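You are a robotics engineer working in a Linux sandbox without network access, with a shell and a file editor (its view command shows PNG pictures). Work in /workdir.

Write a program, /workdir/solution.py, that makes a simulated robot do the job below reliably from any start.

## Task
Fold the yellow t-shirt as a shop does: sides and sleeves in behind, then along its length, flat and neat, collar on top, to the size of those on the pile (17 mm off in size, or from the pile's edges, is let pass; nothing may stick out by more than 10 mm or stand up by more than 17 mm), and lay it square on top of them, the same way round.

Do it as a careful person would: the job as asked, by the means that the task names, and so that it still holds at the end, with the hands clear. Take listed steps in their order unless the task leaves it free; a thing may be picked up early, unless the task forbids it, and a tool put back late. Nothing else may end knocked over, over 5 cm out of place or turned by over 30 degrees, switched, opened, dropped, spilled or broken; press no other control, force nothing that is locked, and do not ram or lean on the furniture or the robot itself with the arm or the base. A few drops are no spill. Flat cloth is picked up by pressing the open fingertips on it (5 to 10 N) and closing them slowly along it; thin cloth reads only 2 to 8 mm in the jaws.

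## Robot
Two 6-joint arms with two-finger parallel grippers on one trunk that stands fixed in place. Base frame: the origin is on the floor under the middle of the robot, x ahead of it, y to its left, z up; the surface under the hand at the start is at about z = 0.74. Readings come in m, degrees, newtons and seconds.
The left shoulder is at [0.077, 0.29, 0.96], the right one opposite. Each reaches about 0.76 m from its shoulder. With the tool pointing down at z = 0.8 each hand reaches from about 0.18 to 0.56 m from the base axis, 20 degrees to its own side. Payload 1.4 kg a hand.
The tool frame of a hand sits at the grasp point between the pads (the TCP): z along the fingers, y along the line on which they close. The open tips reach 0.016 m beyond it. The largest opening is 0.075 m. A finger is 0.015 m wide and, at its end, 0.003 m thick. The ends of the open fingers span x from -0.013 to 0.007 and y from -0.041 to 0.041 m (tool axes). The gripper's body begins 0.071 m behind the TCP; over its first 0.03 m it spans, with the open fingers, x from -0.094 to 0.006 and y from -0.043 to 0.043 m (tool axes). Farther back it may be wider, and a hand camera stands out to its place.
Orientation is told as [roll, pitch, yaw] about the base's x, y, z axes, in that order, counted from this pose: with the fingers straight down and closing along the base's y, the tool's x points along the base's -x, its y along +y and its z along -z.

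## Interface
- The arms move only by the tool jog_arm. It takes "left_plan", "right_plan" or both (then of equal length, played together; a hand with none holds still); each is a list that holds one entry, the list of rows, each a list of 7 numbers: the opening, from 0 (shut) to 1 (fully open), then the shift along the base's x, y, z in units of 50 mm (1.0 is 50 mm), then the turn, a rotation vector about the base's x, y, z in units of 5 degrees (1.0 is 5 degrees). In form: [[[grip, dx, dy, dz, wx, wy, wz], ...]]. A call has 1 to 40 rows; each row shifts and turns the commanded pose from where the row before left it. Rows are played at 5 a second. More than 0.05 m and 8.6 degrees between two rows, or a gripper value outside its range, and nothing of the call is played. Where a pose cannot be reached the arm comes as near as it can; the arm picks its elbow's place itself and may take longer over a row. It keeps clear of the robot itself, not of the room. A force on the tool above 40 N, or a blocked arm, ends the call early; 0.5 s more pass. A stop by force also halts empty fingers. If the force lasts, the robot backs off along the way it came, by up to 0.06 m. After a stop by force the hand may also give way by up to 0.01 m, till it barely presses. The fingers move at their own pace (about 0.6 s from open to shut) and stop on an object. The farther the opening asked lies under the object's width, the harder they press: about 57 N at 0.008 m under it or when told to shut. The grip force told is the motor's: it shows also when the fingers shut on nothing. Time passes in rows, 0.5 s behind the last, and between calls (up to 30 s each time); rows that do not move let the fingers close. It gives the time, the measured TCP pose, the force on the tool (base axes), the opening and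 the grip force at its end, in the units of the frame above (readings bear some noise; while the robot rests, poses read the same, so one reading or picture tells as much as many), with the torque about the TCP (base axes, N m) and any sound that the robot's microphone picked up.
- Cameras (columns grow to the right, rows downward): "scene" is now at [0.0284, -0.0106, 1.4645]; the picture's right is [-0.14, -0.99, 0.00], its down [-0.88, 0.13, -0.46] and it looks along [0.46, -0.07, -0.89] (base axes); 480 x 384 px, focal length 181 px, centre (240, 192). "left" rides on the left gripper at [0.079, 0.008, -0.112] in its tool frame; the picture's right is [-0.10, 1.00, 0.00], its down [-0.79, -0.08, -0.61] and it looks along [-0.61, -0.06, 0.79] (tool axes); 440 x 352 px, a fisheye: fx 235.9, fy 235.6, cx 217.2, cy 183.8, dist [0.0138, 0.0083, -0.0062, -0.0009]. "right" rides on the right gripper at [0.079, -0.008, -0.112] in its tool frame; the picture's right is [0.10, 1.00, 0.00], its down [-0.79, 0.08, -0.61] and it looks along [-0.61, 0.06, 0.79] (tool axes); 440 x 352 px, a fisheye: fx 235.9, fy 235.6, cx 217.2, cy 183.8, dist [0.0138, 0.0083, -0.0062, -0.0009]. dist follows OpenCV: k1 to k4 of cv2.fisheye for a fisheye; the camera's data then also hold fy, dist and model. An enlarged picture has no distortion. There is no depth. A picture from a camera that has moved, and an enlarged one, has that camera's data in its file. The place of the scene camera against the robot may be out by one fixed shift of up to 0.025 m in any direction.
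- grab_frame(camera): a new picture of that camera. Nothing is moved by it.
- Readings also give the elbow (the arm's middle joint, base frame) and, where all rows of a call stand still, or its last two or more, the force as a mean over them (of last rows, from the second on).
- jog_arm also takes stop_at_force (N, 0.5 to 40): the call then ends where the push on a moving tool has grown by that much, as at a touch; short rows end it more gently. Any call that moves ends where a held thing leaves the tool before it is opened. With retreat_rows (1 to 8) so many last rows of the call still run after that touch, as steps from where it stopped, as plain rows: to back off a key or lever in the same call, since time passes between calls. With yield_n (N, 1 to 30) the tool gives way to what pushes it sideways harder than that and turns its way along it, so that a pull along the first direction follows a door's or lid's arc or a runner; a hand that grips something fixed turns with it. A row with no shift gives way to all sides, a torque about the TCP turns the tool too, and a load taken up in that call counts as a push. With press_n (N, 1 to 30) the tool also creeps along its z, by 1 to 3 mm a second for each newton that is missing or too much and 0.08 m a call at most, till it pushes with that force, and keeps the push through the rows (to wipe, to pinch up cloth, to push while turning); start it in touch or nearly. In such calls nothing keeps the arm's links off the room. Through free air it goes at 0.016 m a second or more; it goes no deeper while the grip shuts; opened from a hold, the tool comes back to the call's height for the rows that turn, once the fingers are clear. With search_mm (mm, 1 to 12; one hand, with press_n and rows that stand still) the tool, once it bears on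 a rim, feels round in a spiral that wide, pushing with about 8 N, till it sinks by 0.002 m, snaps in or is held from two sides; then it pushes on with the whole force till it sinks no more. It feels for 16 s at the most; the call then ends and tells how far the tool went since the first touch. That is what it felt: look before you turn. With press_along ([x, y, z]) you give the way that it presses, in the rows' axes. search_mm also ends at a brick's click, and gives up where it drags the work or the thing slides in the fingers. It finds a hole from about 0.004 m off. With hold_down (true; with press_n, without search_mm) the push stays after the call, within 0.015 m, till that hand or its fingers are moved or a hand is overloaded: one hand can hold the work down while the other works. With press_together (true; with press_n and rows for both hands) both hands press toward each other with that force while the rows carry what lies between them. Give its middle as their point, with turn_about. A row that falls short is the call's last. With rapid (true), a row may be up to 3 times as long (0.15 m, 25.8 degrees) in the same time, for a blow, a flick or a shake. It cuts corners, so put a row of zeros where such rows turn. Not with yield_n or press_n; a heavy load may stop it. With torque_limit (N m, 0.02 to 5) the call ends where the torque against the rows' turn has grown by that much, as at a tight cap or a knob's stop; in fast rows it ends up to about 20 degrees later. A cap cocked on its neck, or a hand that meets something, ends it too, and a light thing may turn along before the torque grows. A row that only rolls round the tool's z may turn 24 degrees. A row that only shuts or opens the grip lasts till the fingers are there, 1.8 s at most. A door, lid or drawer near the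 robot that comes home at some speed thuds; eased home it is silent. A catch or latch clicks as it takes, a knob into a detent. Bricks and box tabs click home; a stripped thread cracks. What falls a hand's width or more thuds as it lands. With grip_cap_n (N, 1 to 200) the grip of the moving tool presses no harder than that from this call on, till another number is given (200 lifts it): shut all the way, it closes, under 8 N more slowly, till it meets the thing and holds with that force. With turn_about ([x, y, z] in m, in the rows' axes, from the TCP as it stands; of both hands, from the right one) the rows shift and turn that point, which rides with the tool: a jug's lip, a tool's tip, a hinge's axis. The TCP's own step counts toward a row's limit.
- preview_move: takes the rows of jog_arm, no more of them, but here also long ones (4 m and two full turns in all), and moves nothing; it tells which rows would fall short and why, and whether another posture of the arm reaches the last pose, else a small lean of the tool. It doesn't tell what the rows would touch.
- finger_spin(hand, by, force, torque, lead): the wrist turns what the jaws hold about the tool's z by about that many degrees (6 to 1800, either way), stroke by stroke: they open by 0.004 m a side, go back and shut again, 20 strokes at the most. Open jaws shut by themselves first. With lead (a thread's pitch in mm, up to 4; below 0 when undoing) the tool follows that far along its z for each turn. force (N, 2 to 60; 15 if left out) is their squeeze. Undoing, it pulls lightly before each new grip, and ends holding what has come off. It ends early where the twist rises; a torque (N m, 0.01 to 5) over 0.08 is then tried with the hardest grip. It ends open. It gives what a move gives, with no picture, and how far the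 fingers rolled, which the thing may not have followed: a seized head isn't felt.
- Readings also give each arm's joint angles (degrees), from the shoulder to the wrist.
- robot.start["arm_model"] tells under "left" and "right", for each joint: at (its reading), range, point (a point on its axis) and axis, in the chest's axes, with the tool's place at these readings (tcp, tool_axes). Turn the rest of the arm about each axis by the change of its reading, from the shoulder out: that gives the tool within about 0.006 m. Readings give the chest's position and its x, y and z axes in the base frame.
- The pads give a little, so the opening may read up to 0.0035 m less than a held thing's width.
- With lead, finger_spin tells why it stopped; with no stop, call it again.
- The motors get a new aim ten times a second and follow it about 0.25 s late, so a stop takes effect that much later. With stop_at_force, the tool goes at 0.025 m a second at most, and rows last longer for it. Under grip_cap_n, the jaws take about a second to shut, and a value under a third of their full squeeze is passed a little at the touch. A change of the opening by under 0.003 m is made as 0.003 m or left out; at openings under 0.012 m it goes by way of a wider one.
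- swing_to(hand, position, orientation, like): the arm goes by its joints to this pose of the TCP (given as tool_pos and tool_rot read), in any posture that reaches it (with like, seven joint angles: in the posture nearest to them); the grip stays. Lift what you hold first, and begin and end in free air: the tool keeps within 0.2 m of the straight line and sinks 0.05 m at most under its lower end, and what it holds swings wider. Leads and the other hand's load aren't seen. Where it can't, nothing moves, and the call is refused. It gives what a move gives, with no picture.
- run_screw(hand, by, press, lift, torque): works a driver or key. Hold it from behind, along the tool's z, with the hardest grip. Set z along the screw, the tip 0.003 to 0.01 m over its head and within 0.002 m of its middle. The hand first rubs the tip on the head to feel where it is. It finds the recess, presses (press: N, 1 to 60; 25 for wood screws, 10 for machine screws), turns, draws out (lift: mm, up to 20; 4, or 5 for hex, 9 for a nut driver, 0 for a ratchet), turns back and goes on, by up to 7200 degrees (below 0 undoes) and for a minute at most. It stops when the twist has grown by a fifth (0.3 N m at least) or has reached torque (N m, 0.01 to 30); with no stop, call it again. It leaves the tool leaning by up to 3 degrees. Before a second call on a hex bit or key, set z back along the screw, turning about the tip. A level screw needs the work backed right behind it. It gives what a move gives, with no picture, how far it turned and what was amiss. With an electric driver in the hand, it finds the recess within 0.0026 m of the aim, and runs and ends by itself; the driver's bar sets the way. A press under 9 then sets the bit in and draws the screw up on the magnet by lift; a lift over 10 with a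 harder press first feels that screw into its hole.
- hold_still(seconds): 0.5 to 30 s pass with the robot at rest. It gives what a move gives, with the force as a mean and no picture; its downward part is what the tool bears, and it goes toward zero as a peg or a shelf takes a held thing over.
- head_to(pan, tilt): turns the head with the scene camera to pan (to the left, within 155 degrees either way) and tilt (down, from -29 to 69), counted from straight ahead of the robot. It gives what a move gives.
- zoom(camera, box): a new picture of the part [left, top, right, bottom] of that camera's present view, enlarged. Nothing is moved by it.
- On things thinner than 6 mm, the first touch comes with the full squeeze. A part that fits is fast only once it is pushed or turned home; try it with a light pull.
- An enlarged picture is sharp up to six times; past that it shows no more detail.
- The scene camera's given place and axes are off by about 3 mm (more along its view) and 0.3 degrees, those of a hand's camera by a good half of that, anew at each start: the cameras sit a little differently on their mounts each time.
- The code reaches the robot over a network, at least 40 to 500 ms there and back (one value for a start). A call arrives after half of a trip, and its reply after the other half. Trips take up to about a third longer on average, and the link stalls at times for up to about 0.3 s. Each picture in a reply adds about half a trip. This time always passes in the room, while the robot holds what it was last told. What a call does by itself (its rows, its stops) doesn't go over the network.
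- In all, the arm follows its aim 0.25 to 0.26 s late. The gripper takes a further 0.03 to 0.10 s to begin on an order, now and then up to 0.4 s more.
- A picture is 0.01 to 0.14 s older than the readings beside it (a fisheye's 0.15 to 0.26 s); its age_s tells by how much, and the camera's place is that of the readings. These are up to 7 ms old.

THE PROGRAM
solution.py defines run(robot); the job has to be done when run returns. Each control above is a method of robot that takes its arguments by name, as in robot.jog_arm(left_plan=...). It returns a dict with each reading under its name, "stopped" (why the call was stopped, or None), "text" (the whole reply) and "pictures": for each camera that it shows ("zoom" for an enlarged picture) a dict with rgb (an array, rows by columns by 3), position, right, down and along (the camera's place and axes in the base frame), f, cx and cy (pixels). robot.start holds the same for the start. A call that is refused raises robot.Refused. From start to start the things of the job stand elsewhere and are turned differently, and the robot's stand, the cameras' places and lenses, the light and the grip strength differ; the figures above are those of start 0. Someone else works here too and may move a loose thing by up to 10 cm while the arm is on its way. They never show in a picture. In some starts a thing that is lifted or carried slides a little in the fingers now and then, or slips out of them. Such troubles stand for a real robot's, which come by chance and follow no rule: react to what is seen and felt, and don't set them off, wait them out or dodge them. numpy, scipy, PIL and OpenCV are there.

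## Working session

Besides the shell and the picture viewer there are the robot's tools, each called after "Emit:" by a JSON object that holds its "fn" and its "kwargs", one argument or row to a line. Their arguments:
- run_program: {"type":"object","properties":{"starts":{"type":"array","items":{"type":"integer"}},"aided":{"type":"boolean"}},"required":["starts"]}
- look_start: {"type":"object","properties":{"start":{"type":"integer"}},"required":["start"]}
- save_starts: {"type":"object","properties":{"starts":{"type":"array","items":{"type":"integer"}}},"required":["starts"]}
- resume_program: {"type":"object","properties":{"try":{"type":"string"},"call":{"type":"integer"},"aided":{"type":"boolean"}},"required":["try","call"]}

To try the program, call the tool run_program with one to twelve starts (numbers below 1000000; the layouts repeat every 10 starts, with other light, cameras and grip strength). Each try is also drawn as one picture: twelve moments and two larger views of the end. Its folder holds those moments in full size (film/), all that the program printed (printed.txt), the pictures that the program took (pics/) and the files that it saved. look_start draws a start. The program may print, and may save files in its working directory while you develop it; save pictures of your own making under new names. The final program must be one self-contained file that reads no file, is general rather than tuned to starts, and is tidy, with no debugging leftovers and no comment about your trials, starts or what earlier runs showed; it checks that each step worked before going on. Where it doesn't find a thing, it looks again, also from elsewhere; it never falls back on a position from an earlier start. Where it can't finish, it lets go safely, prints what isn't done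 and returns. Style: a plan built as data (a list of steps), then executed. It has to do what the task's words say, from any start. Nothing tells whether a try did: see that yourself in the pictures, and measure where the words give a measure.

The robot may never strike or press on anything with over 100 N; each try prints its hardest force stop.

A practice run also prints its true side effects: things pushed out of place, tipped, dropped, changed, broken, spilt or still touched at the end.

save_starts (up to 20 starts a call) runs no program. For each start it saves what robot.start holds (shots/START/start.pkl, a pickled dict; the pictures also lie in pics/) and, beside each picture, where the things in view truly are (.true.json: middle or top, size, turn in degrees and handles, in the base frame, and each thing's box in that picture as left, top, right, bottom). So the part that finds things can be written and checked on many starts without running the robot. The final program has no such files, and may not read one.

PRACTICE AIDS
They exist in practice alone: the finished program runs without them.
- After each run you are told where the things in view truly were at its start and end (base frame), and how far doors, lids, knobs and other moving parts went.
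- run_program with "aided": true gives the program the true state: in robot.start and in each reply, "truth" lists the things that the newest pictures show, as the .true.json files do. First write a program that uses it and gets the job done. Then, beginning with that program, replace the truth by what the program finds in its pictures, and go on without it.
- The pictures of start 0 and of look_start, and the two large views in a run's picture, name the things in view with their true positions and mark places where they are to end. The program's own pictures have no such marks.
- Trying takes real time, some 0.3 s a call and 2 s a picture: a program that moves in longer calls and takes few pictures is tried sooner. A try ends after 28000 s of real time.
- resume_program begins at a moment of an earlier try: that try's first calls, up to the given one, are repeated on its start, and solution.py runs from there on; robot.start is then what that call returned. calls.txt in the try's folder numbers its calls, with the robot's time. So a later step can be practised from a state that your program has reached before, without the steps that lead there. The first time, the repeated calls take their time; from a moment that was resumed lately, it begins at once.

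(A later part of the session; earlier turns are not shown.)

View /workdir/dev/m.png

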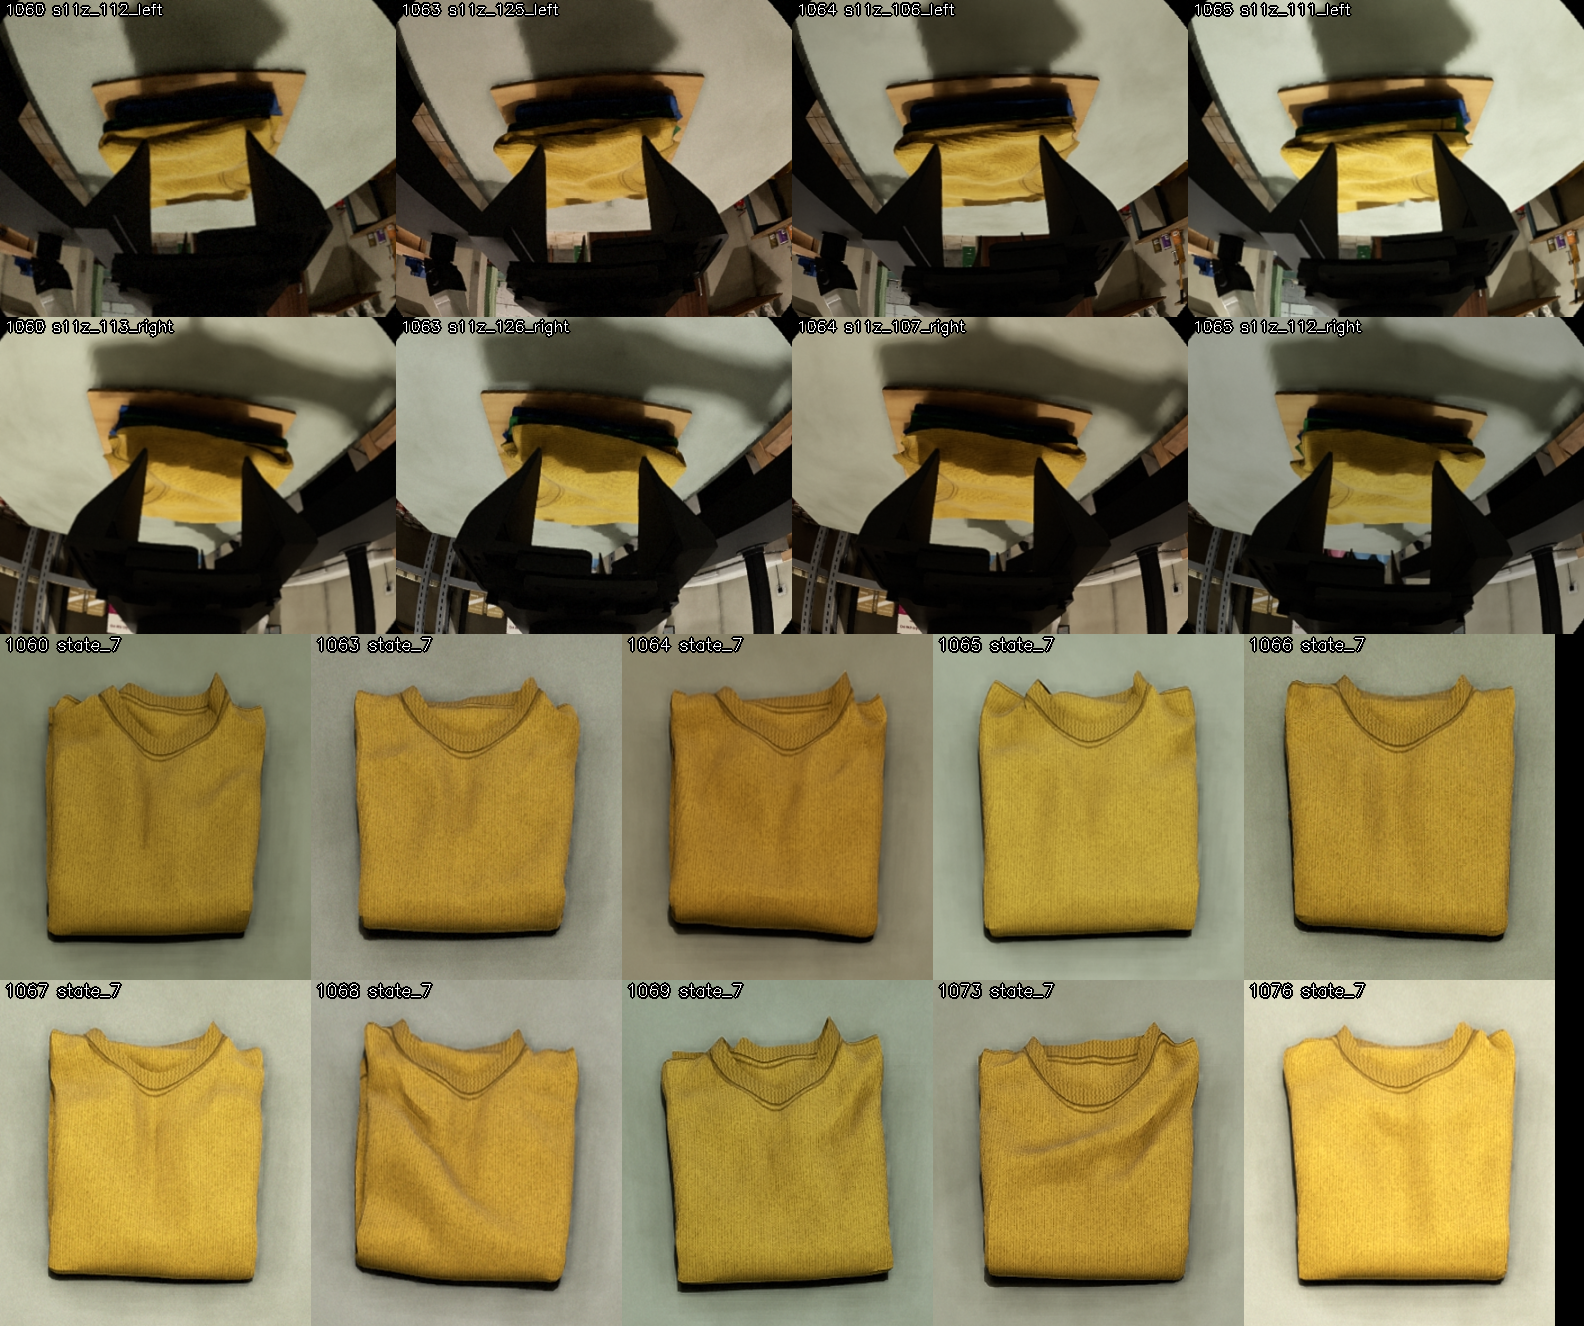

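```bash
cd /workdir && wc -l dev/parts/*.py && cat solution.py && cat dev/parts/a_head.py dev/parts/b_arm.py
```

```text
   44 dev/parts/a_head.py
  172 dev/parts/b_arm.py
  217 dev/parts/c_see.py
   89 dev/parts/d_cal.py
  112 dev/parts/e_body.py
  456 dev/parts/f_job.py
 1090 total
import sys; sys.path.insert(0,'/workdir/dev')
from devrun import *
def run(robot):
    job,px=begin(robot);n=number()
    if n%2: K.update(lay_z=.046,lay_mid=.014)
    if not steps(job,px,0,11,go_on=True): return
    closeups(job,px)
    if not steps(job,px,11,12,go_on=True): return
    px.tag='s11z';p=job.pile
    job.body.move({h:[Pose(*p.middle+.13*s*unit(p.axis+90),.86,p.axis-90*s,20,gap=.07)]*3 for h,s in HANDS.items()})
    for h in HANDS: px.grab_frame(camera=h)
    steps(job,px,12,13,go_on=True)
"""Fold the yellow t-shirt as a shop does and lay it square on the pile.

Lengths are in metres and angles in degrees, unless a name says otherwise. Headings count from
straight ahead to the left. On a shirt, u runs from the hem to the collar and v to the left of that.
"""
from contextlib import suppress
from dataclasses import dataclass, field, replace
from itertools import product
from typing import Callable, NamedTuple

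import cv2
import numpy as np
from scipy.ndimage import map_coordinates
from scipy.optimize import brentq, least_squares
from scipy.spatial.transform import Rotation

TABLE = 0.74
HANDS = {"left": 1, "right": -1}


class Trouble(Exception):
    """A step did not go as it should."""


def unit(heading):
    return np.array([np.cos(np.radians(heading)), np.sin(np.radians(heading))])


def heading_of(vector):
    return float(np.degrees(np.arctan2(vector[1], vector[0])))


def wrapped(angle):
    return (angle + 180) % 360 - 180


def turn(axis, radians):
    """Rotation matrix about the x, y or z axis."""
    c, s = np.cos(radians), np.sin(radians)
    return np.array({"x": [[1, 0, 0], [0, c, -s], [0, s, c]],
                     "y": [[c, 0, s], [0, 1, 0], [-s, 0, c]],
                     "z": [[c, -s, 0], [s, c, 0], [0, 0, 1]]}[axis])


# ---------------------------------------------------------------------------------------------
# The arms

UPPER_ARM = 0.264
FOREARM = np.array([0.245, 0.0, 0.06])
WRIST = 0.074
TIP_TO_WRIST = np.array([0.044, 0.0, 0.1824])
TIP_TO_TCP = np.array([0.0, 0.0, 0.016])
EASY_STRETCH = 0.506                                    # shoulder to wrist, elbow still bent
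EASY_WRIST = np.radians(-7)
EASY_TWIST = np.radians(112)
JOINT_STIFFNESS = np.array([80, 80, 80, 10, 10, 10.0])  # N m per radian
JOINT_FRICTION = np.radians([0.2, 0.85, 0.55, 0.55, 0.55, 0.45])
FULL_GAP = 0.075


class Pose(NamedTuple):
    """The point between the fingertips, the hand's attitude, the jaw gap and the downward push.

    At yaw 0 the jaws close along y and the hand camera is on the robot's side. Pitch leans the
    wrist towards the camera, about the closing line; roll leans it along that line.
    """
    x: float
    y: float
    z: float
    yaw: float = 0.0
    pitch: float = 0.0
    roll: float = 0.0
    gap: float = 0.0
    push: float = 0.0

    @property
    def xy(self):
        return np.array(self[:2])

    @property
    def attitude(self):
        yaw, pitch, roll = np.radians(self[3:6])
        return turn("z", yaw) @ turn("x", roll) @ turn("y", -pitch)

    def but(self, **changes):
        return self._replace(**changes)

    def moved(self, shift=(0, 0), up=0.0):
        return self._replace(x=self.x + shift[0], y=self.y + shift[1], z=self.z + up)

    def towards(self, other, part):
        return Pose(*(np.array(self) * (1 - part) + np.array(other) * part))


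def between(start, end, count):
    """Poses at even steps from just after start to end."""
    return [start.towards(end, (k + 1) / count) for k in range(count)]


def arc(start, end, height, count):
    """Poses along half an ellipse from just after start to end."""
    angles = np.linspace(0, np.pi, count + 1)[1:]
    return [start.towards(end, (1 - np.cos(a)) / 2).moved(up=height * np.sin(a)) for a in angles]


class Arm:
    """Kinematics of one arm, and the pose that it was last told to take."""

    def __init__(self, name, readings):
        self.name, self.sign = name, HANDS[name]
        self.shoulder = np.array([0.06, 0.3 * self.sign, 0.96])
        self.origin = np.zeros(2)           # the robot's origin as the scene camera sees it
        self.joint_error = np.zeros(6)      # true joint angles less their readings
        self.leftover = np.zeros(6)         # the tip's shift and turn that these two do not explain
        self.restart(readings)

    @property
    def offset(self):
        return np.r_[self.origin, 0] + self.leftover[:3]

    def forward(self, q):
        """Tip, attitude and Jacobian (shift, then turn) at the joint angles q."""
        a = turn("z", q[0])
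        b = a @ turn("y", q[1])
        c = b @ turn("y", q[2])
        d = c @ turn("y", q[3])
        e = d @ turn("x", q[4])
        attitude = e @ turn("z", q[5])
        points = self.shoulder + np.cumsum(
            [np.zeros(3), 0.02 * a[:, 0], UPPER_ARM * b[:, 2], c @ FOREARM, -WRIST * d[:, 2], np.zeros(3)], axis=0)
        axes = np.array([a[:, 2], a[:, 1], a[:, 1], a[:, 1], d[:, 0], e[:, 2]])
        tip = points[-1] - attitude @ TIP_TO_WRIST
        return tip, attitude, np.vstack([np.cross(axes, tip - points).T, axes.T])

    def inverse(self, tip, attitude):
        """Joint angles for a pose, and how far it strains the arm beyond its easy reach."""
        wrist = tip + attitude @ TIP_TO_WRIST - self.shoulder
        swing = np.arctan2(wrist[1], wrist[0])
        m = turn("z", -swing) @ attitude
        pitch = np.arctan2(m[0, 2], m[2, 2])
        out = np.hypot(wrist[0], wrist[1]) - 0.02 + WRIST * np.sin(pitch)
        up = wrist[2] + WRIST * np.cos(pitch)
        stretch, fore = np.hypot(out, up), np.linalg.norm(FOREARM)
        bend = np.arccos(np.clip((stretch ** 2 - UPPER_ARM ** 2 - fore ** 2) / (2 * UPPER_ARM * fore), -1, 1))
        shoulder = np.arctan2(out, up) - np.arctan2(fore * np.sin(bend), UPPER_ARM + fore * np.cos(bend))
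        elbow = bend - np.arctan2(FOREARM[0], FOREARM[2])
        q = [swing, shoulder, elbow, pitch - shoulder - elbow, -np.arcsin(m[1, 2]), np.arctan2(m[1, 0], m[1, 1])]
        return np.array(q), max(stretch - EASY_STRETCH, 0.1 * (q[3] - EASY_WRIST))

    def reach(self, tip, attitude):
        """Joint angles for a pose; the fingers lean outwards and twist as far as it takes to reach it."""
        swing = turn("z", np.arctan2(*(tip - self.shoulder)[1::-1]))

        def leaning(lean):
            return self.inverse(tip, swing @ turn("y", -lean) @ swing.T @ attitude)

        def strain(lean):
            return leaning(lean)[1]

        for _ in range(6):
            lean = next((lean for lean in np.arange(0, 1.4, 0.05) if strain(lean) <= 0), None)
            if lean is None:
                break
            q, _ = leaning(lean and brentq(strain, lean - 0.05, lean, xtol=1e-4))
            excess = q[5] - np.clip(q[5], -EASY_TWIST, EASY_TWIST)
            if abs(excess) < 0.005:
                return q
            attitude = attitude @ turn("z", -excess)
        raise Trouble(f"the {self.name} hand cannot reach {np.round(tip, 2)}")

    def level(self, pose, limit):
        """A pose pitched on towards a limit until the arm reaches it with no other lean."""
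        for pitch in np.linspace(pose.pitch, limit, 60):
            if self.inverse(np.array(pose[:3]) - self.offset, pose.but(pitch=pitch).attitude)[1] <= 0:
                break
        return pose.but(pitch=pitch)

    def read(self, readings):
        """Tip and attitude as the motors tell them."""
        attitude = Rotation.from_euler("xyz", readings[self.name + "_tool_rot"], degrees=True).as_matrix()
        return np.array(readings[self.name + "_tool_pos"]) - attitude @ TIP_TO_TCP, attitude

    def tip(self, readings):
        """Where the tip truly is, as far as its errors are known."""
        q, _ = self.inverse(*self.read(readings))
        return self.forward(q + self.joint_error)[0] + self.offset

    def restart(self, readings):
        """Take the measured pose as the commanded one, as the robot does after a stop."""
        tip, attitude = self.read(readings)
        self.told = tip + attitude @ TIP_TO_TCP, attitude
        self.q, self.slip = self.inverse(tip, attitude)[0], np.zeros(6)
        yaw, roll, pitch = Rotation.from_matrix(attitude).as_euler("ZXY", degrees=True)
        shut = readings[self.name + "_grasp_force"] > 5
        self.pose = Pose(*self.tip(readings), yaw, -pitch, roll, 0.0 if shut else readings[self.name + "_opening"])

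    def trim(self, readings):
        """Allow for what the resting hand stands off its pose by more than friction explains."""
        error = self.tip(readings) - self.pose[:3]
        self.told = self.told[0] + error - error.clip(-0.002, 0.002), self.told[1]

    def row(self, pose):
        """The jog row to a pose. It aims beyond it by what the soft joints give under friction and push."""
        unturn = Rotation.from_rotvec(-self.leftover[3:]).as_matrix()
        q = self.reach(np.array(pose[:3]) - self.offset, unturn @ pose.attitude) - self.joint_error
        self.slip = np.clip(self.slip + (q - self.q) / np.radians(0.4), -1, 1)
        self.q, self.pose = q, pose
        give = -pose.push * self.forward(q)[2][2] / JOINT_STIFFNESS
        tip, attitude, _ = self.forward(q + JOINT_FRICTION * self.slip + give)
        tcp = tip + attitude @ TIP_TO_TCP
        spin = Rotation.from_matrix(attitude @ self.told[1].T).as_rotvec(degrees=True)
        row = np.r_[np.clip(pose.gap / FULL_GAP, 0, 1), (tcp - self.told[0]) / 0.05, spin / 5]
        self.told = tcp, attitude
        return row
```

```bash
cd /workdir && cat dev/parts/e_body.py dev/parts/d_cal.py
```

```text
# ---------------------------------------------------------------------------------------------
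# The robot

class Body:
    """The robot's moves and looks."""
    VIEWS = (0, 58), (-20, 58), (20, 58), (0, 45)
    TABLE_TOP = (0.12, -0.68), (0.95, 0.62)

    def __init__(self, robot):
        self.robot, self.readings = robot, robot.start
        self.arms = {name: Arm(name, robot.start) for name in HANDS}
        self.calibration = Calibration(self.arms)
        self.camera_rise = 0.0
        self.view = self.wide = None    # where the head was last turned, and the whole picture from there
        self.wary = True        # whether a thing may have been moved since the scene camera saw it

    def pose(self, hand):
        return self.arms[hand].pose

    def tip(self, hand):
        return self.arms[hand].tip(self.readings)

    def holds(self, hand):
        """Whether there is cloth in a hand's shut jaws."""
        if self.readings[hand + "_grasp_force"] < 8:
            self.readings = self.robot.hold_still(seconds=0.5)
        return self.readings[hand + "_opening"] > 0.0008

    def place(self, x, y):
        """A place given from the robot's origin."""
        return self.calibration.origin + [x, y]

    def rows(self, waypoints):
        """The jog rows that lead the hands through their waypoints together; each leg takes one row or more."""
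        paths = {hand: [] for hand in waypoints}
        for leg in zip(*waypoints.values()):
            ends = dict(zip(waypoints, leg))
            starts = {hand: path[-1] if path else self.pose(hand) for hand, path in paths.items()}
            changes = [np.subtract(ends[hand], starts[hand]) for hand in ends]
            count = int(max(max(np.linalg.norm(c[:3]) / 0.045, np.linalg.norm(c[3:6]) / 7.5) for c in changes)) + 1
            for hand, path in paths.items():
                path += between(starts[hand], ends[hand], count)
        plans = {hand: [] for hand in waypoints}
        for poses in zip(*paths.values()):
            rows = {hand: self.arms[hand].row(pose) for hand, pose in zip(paths, poses)}
            parts = int(max(max(np.linalg.norm(r[1:4]) / 0.98, np.linalg.norm(r[4:]) / 1.7) for r in rows.values())) + 1
            for hand, row in rows.items():
                plans[hand] += [[float(row[0]), *map(float, row[1:] / parts)]] * parts
        return plans

    def move(self, waypoints):
        try:
            plans = self.rows(waypoints)
            for first in range(0, max(map(len, plans.values())), 40):
                self.readings = self.robot.jog_arm(
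                    **{hand + "_plan": [plan[first:first + 40]] for hand, plan in plans.items()})
                if self.readings["stopped"] or "out of reach" in self.readings["text"]:
                    raise Trouble(f"a move ended early ({self.readings['stopped'] or 'out of reach'})")
        except (Trouble, self.robot.Refused) as trouble:
            for arm in self.arms.values():
                arm.restart(self.readings)
            raise Trouble(trouble) from None

    def park(self):
        """Take both hands up and out to the sides, where they hide nothing."""
        waypoints = {}
        for hand, sign in HANDS.items():
            now, rest = self.pose(hand), Pose(0.2, 0.52 * sign, 0.92)
            if np.linalg.norm(now.xy - rest.xy) > 0.01:
                raised = now.but(x=max(now.x, 0.26), z=max(now.z, 0.86), push=0)
                waypoints[hand] = [raised, raised.but(z=max(now.z, 0.88), roll=0), rest]
        if waypoints:
            self.move(waypoints)

    def hover(self, poses, outline, height, learn=True):
        """Bring the hands to rest over their poses and sight the outline from there."""
        self.move({hand: [pose.but(z=0.88, push=0), *[pose.but(push=0).moved(up=height)] * 3] for hand, pose in poses.items()})
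        for hand in poses:
            arm = self.arms[hand]
            arm.trim(self.readings)
            if outline:
                picture = self.robot.grab_frame(camera=hand)["pictures"][hand]
                if not self.calibration.sight(arm, self.readings, picture, outline, learn) and self.wary:
                    raise Trouble(f"the {hand} hand does not find the shirt where it was seen")

    def scene(self, reply, name):
        picture = reply["pictures"][name]
        return {**picture, "position": np.add(picture["position"], [0, 0, self.camera_rise])}

    def close_up(self, colour, level, points):
        """An enlarged scene picture round some points, and the outline of a colour in it."""
        low, high = points.min(0), points.max(0)
        corners = [[x, y, level] for x in (low[0], high[0]) for y in (low[1], high[1])]
        pixels = pixels_of(self.wide, np.array(corners))
        box = np.r_[pixels.min(0) - 12, pixels.max(0) + 12].clip(0, [480, 384] * 2)
        picture = self.scene(self.robot.zoom(camera="scene", box=box.tolist()), "zoom")
        return picture, Outline(picture, colour, low - 0.07, high + 0.07, level, 0.001)

    def survey(self, colour, level):
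        """A close-up of the largest patch of a colour on the table, with the hands out of the way."""
        self.park()
        for view in self.VIEWS:
            if view != self.view:
                self.robot.head_to(pan=view[0], tilt=view[1])
                self.view = view
            self.wide = self.scene(self.robot.grab_frame(camera="scene"), "scene")
            rough = Outline(self.wide, colour, *self.TABLE_TOP, level, 0.004)
            if rough.area > 0.015:
                return self.close_up(colour, level, rough.points)
        raise Trouble(f"nothing {colour.__name__.replace('_', ' ')} is to be seen on the table")


# ---------------------------------------------------------------------------------------------
# Hand and eye

class Calibration:
    """A running estimate of where the scene camera sees the robot's origin, and of the arms' joint errors.

    All places are kept as the scene camera sees them. Each sighting lays what a hand camera sees
    of a shirt's edge onto that edge as the scene camera saw it.
    """
    CAMERA_SPREAD = 0.013
    JOINT_SPREAD = np.radians([0.6, 0.6, 0.8, 2.0, 2.0, 2.0])
    POSE_SPREAD = np.r_[[0.0025] * 3, np.radians([0.7] * 3)]
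    JOINTS = {"left": slice(2, 8), "right": slice(8, 14)}

    def __init__(self, arms):
        self.arms = arms
        self.state = np.zeros(14)
        self.spread = np.diag(np.r_[[self.CAMERA_SPREAD] * 2, self.JOINT_SPREAD, self.JOINT_SPREAD] ** 2)

    @property
    def origin(self):
        return self.state[:2]

    @staticmethod
    def edge_rays(picture, colour, tip, attitude):
        """Rays to the edges of a colour that border on neither the fingers nor the picture's rim."""
        pixels = border_of(largest_patches(score_of(picture["rgb"], colour) > 0, 3))
        rays = rays_of(picture, pixels)
        light = picture["rgb"].max(2)
        dark = (cv2.GaussianBlur(light, (0, 0), 1) < 0.3 * np.percentile(light, 80)).astype(np.uint8)
        by_dark = cv2.dilate(dark, np.ones((7, 7), np.uint8))[tuple(pixels.astype(int).T[::-1])] > 0
        by_fingers = rays @ np.cross(tip - 0.01 * attitude[:, 2] - picture["position"], attitude[:, 1]) > 0
        by_rim = rays @ picture["along"] < 0.5
        return rays[~(by_dark & (by_fingers | by_rim))]

    def sight(self, arm, readings, picture, outline, learn):
        """Whether a hand camera's picture fits an outline. If so, it may refine the estimate."""
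        tip, attitude = arm.read(readings)
        model = np.zeros((6, 14))
        model[:2, :2] = np.eye(2)
        model[:, self.JOINTS[arm.name]] = arm.forward(arm.inverse(tip, attitude)[0])[2]
        expected = model @ self.state
        doubt = model @ self.spread @ model.T + np.diag(self.POSE_SPREAD ** 2)
        weight = np.linalg.inv(doubt)

        def landings(error, rays):
            spin = Rotation.from_rotvec(error[3:]).as_matrix()
            eye, rays = tip + error[:3] + spin @ (picture["position"] - tip), rays @ spin.T
            way = (outline.level - eye[2]) / np.minimum(rays[:, 2], -0.05)
            return eye[:2] + rays[:, :2] * way[:, None], way

        rays = self.edge_rays(picture, outline.colour, tip, attitude)
        points, way = landings(expected, rays)
        near = np.flatnonzero((way < 0.33) & (np.abs(outline.distance(points)) < 0.05))
        if len(near) < 60:
            return False
        near = near[::max(1, len(near) // 250)]
        rays, blur = rays[near], 0.0007 + 0.04 * way[near] ** 2
        rounding = np.clip(outline.level - TABLE, 0, 0.012)
        run = rays[:, :2] / np.minimum(rays[:, 2:], -0.3)

        def misses(error):
            """A slanting ray grazes a rounded edge, and so lands farther out."""
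            points = landings(error, rays)[0]
            slant = (outline.distance(points + 0.004 * run) - outline.distance(points - 0.004 * run)) / 0.008
            return (outline.distance(points) - rounding * (np.hypot(1, slant) - 1)) / blur

        error = expected
        for scale in np.geomspace(15, 1.5, 14):
            miss = misses(error)
            slope = np.array([misses(error + step) - misses(error - step) for step in 5e-4 * np.eye(6)]).T / 1e-3
            trust = min(1, 25 / len(miss)) * (1.5 / scale) / (1 + (miss / scale) ** 2)
            sharpness = weight + slope.T @ (slope * trust[:, None])
            error = error - np.linalg.solve(sharpness, slope.T @ (trust * miss) + weight @ (error - expected))
        self.fit = np.mean(np.abs(misses(error)) < 2.5), (error - expected) @ weight @ (error - expected)
        if self.fit[0] < 0.45 or self.fit[1] > 40:
            return False
        self.last = expected, error, np.sqrt(np.diag(np.linalg.inv(sharpness)))
        if not learn:
            return True
        gain = self.spread @ model.T @ weight
        self.state = self.state + gain @ (error - expected)
        self.spread = self.spread - gain @ (doubt - np.linalg.inv(sharpness)) @ gain.T
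        arm.leftover = error - model @ self.state
        for name, each in self.arms.items():
            each.origin, each.joint_error = self.origin, self.state[self.JOINTS[name]]
        return True
```

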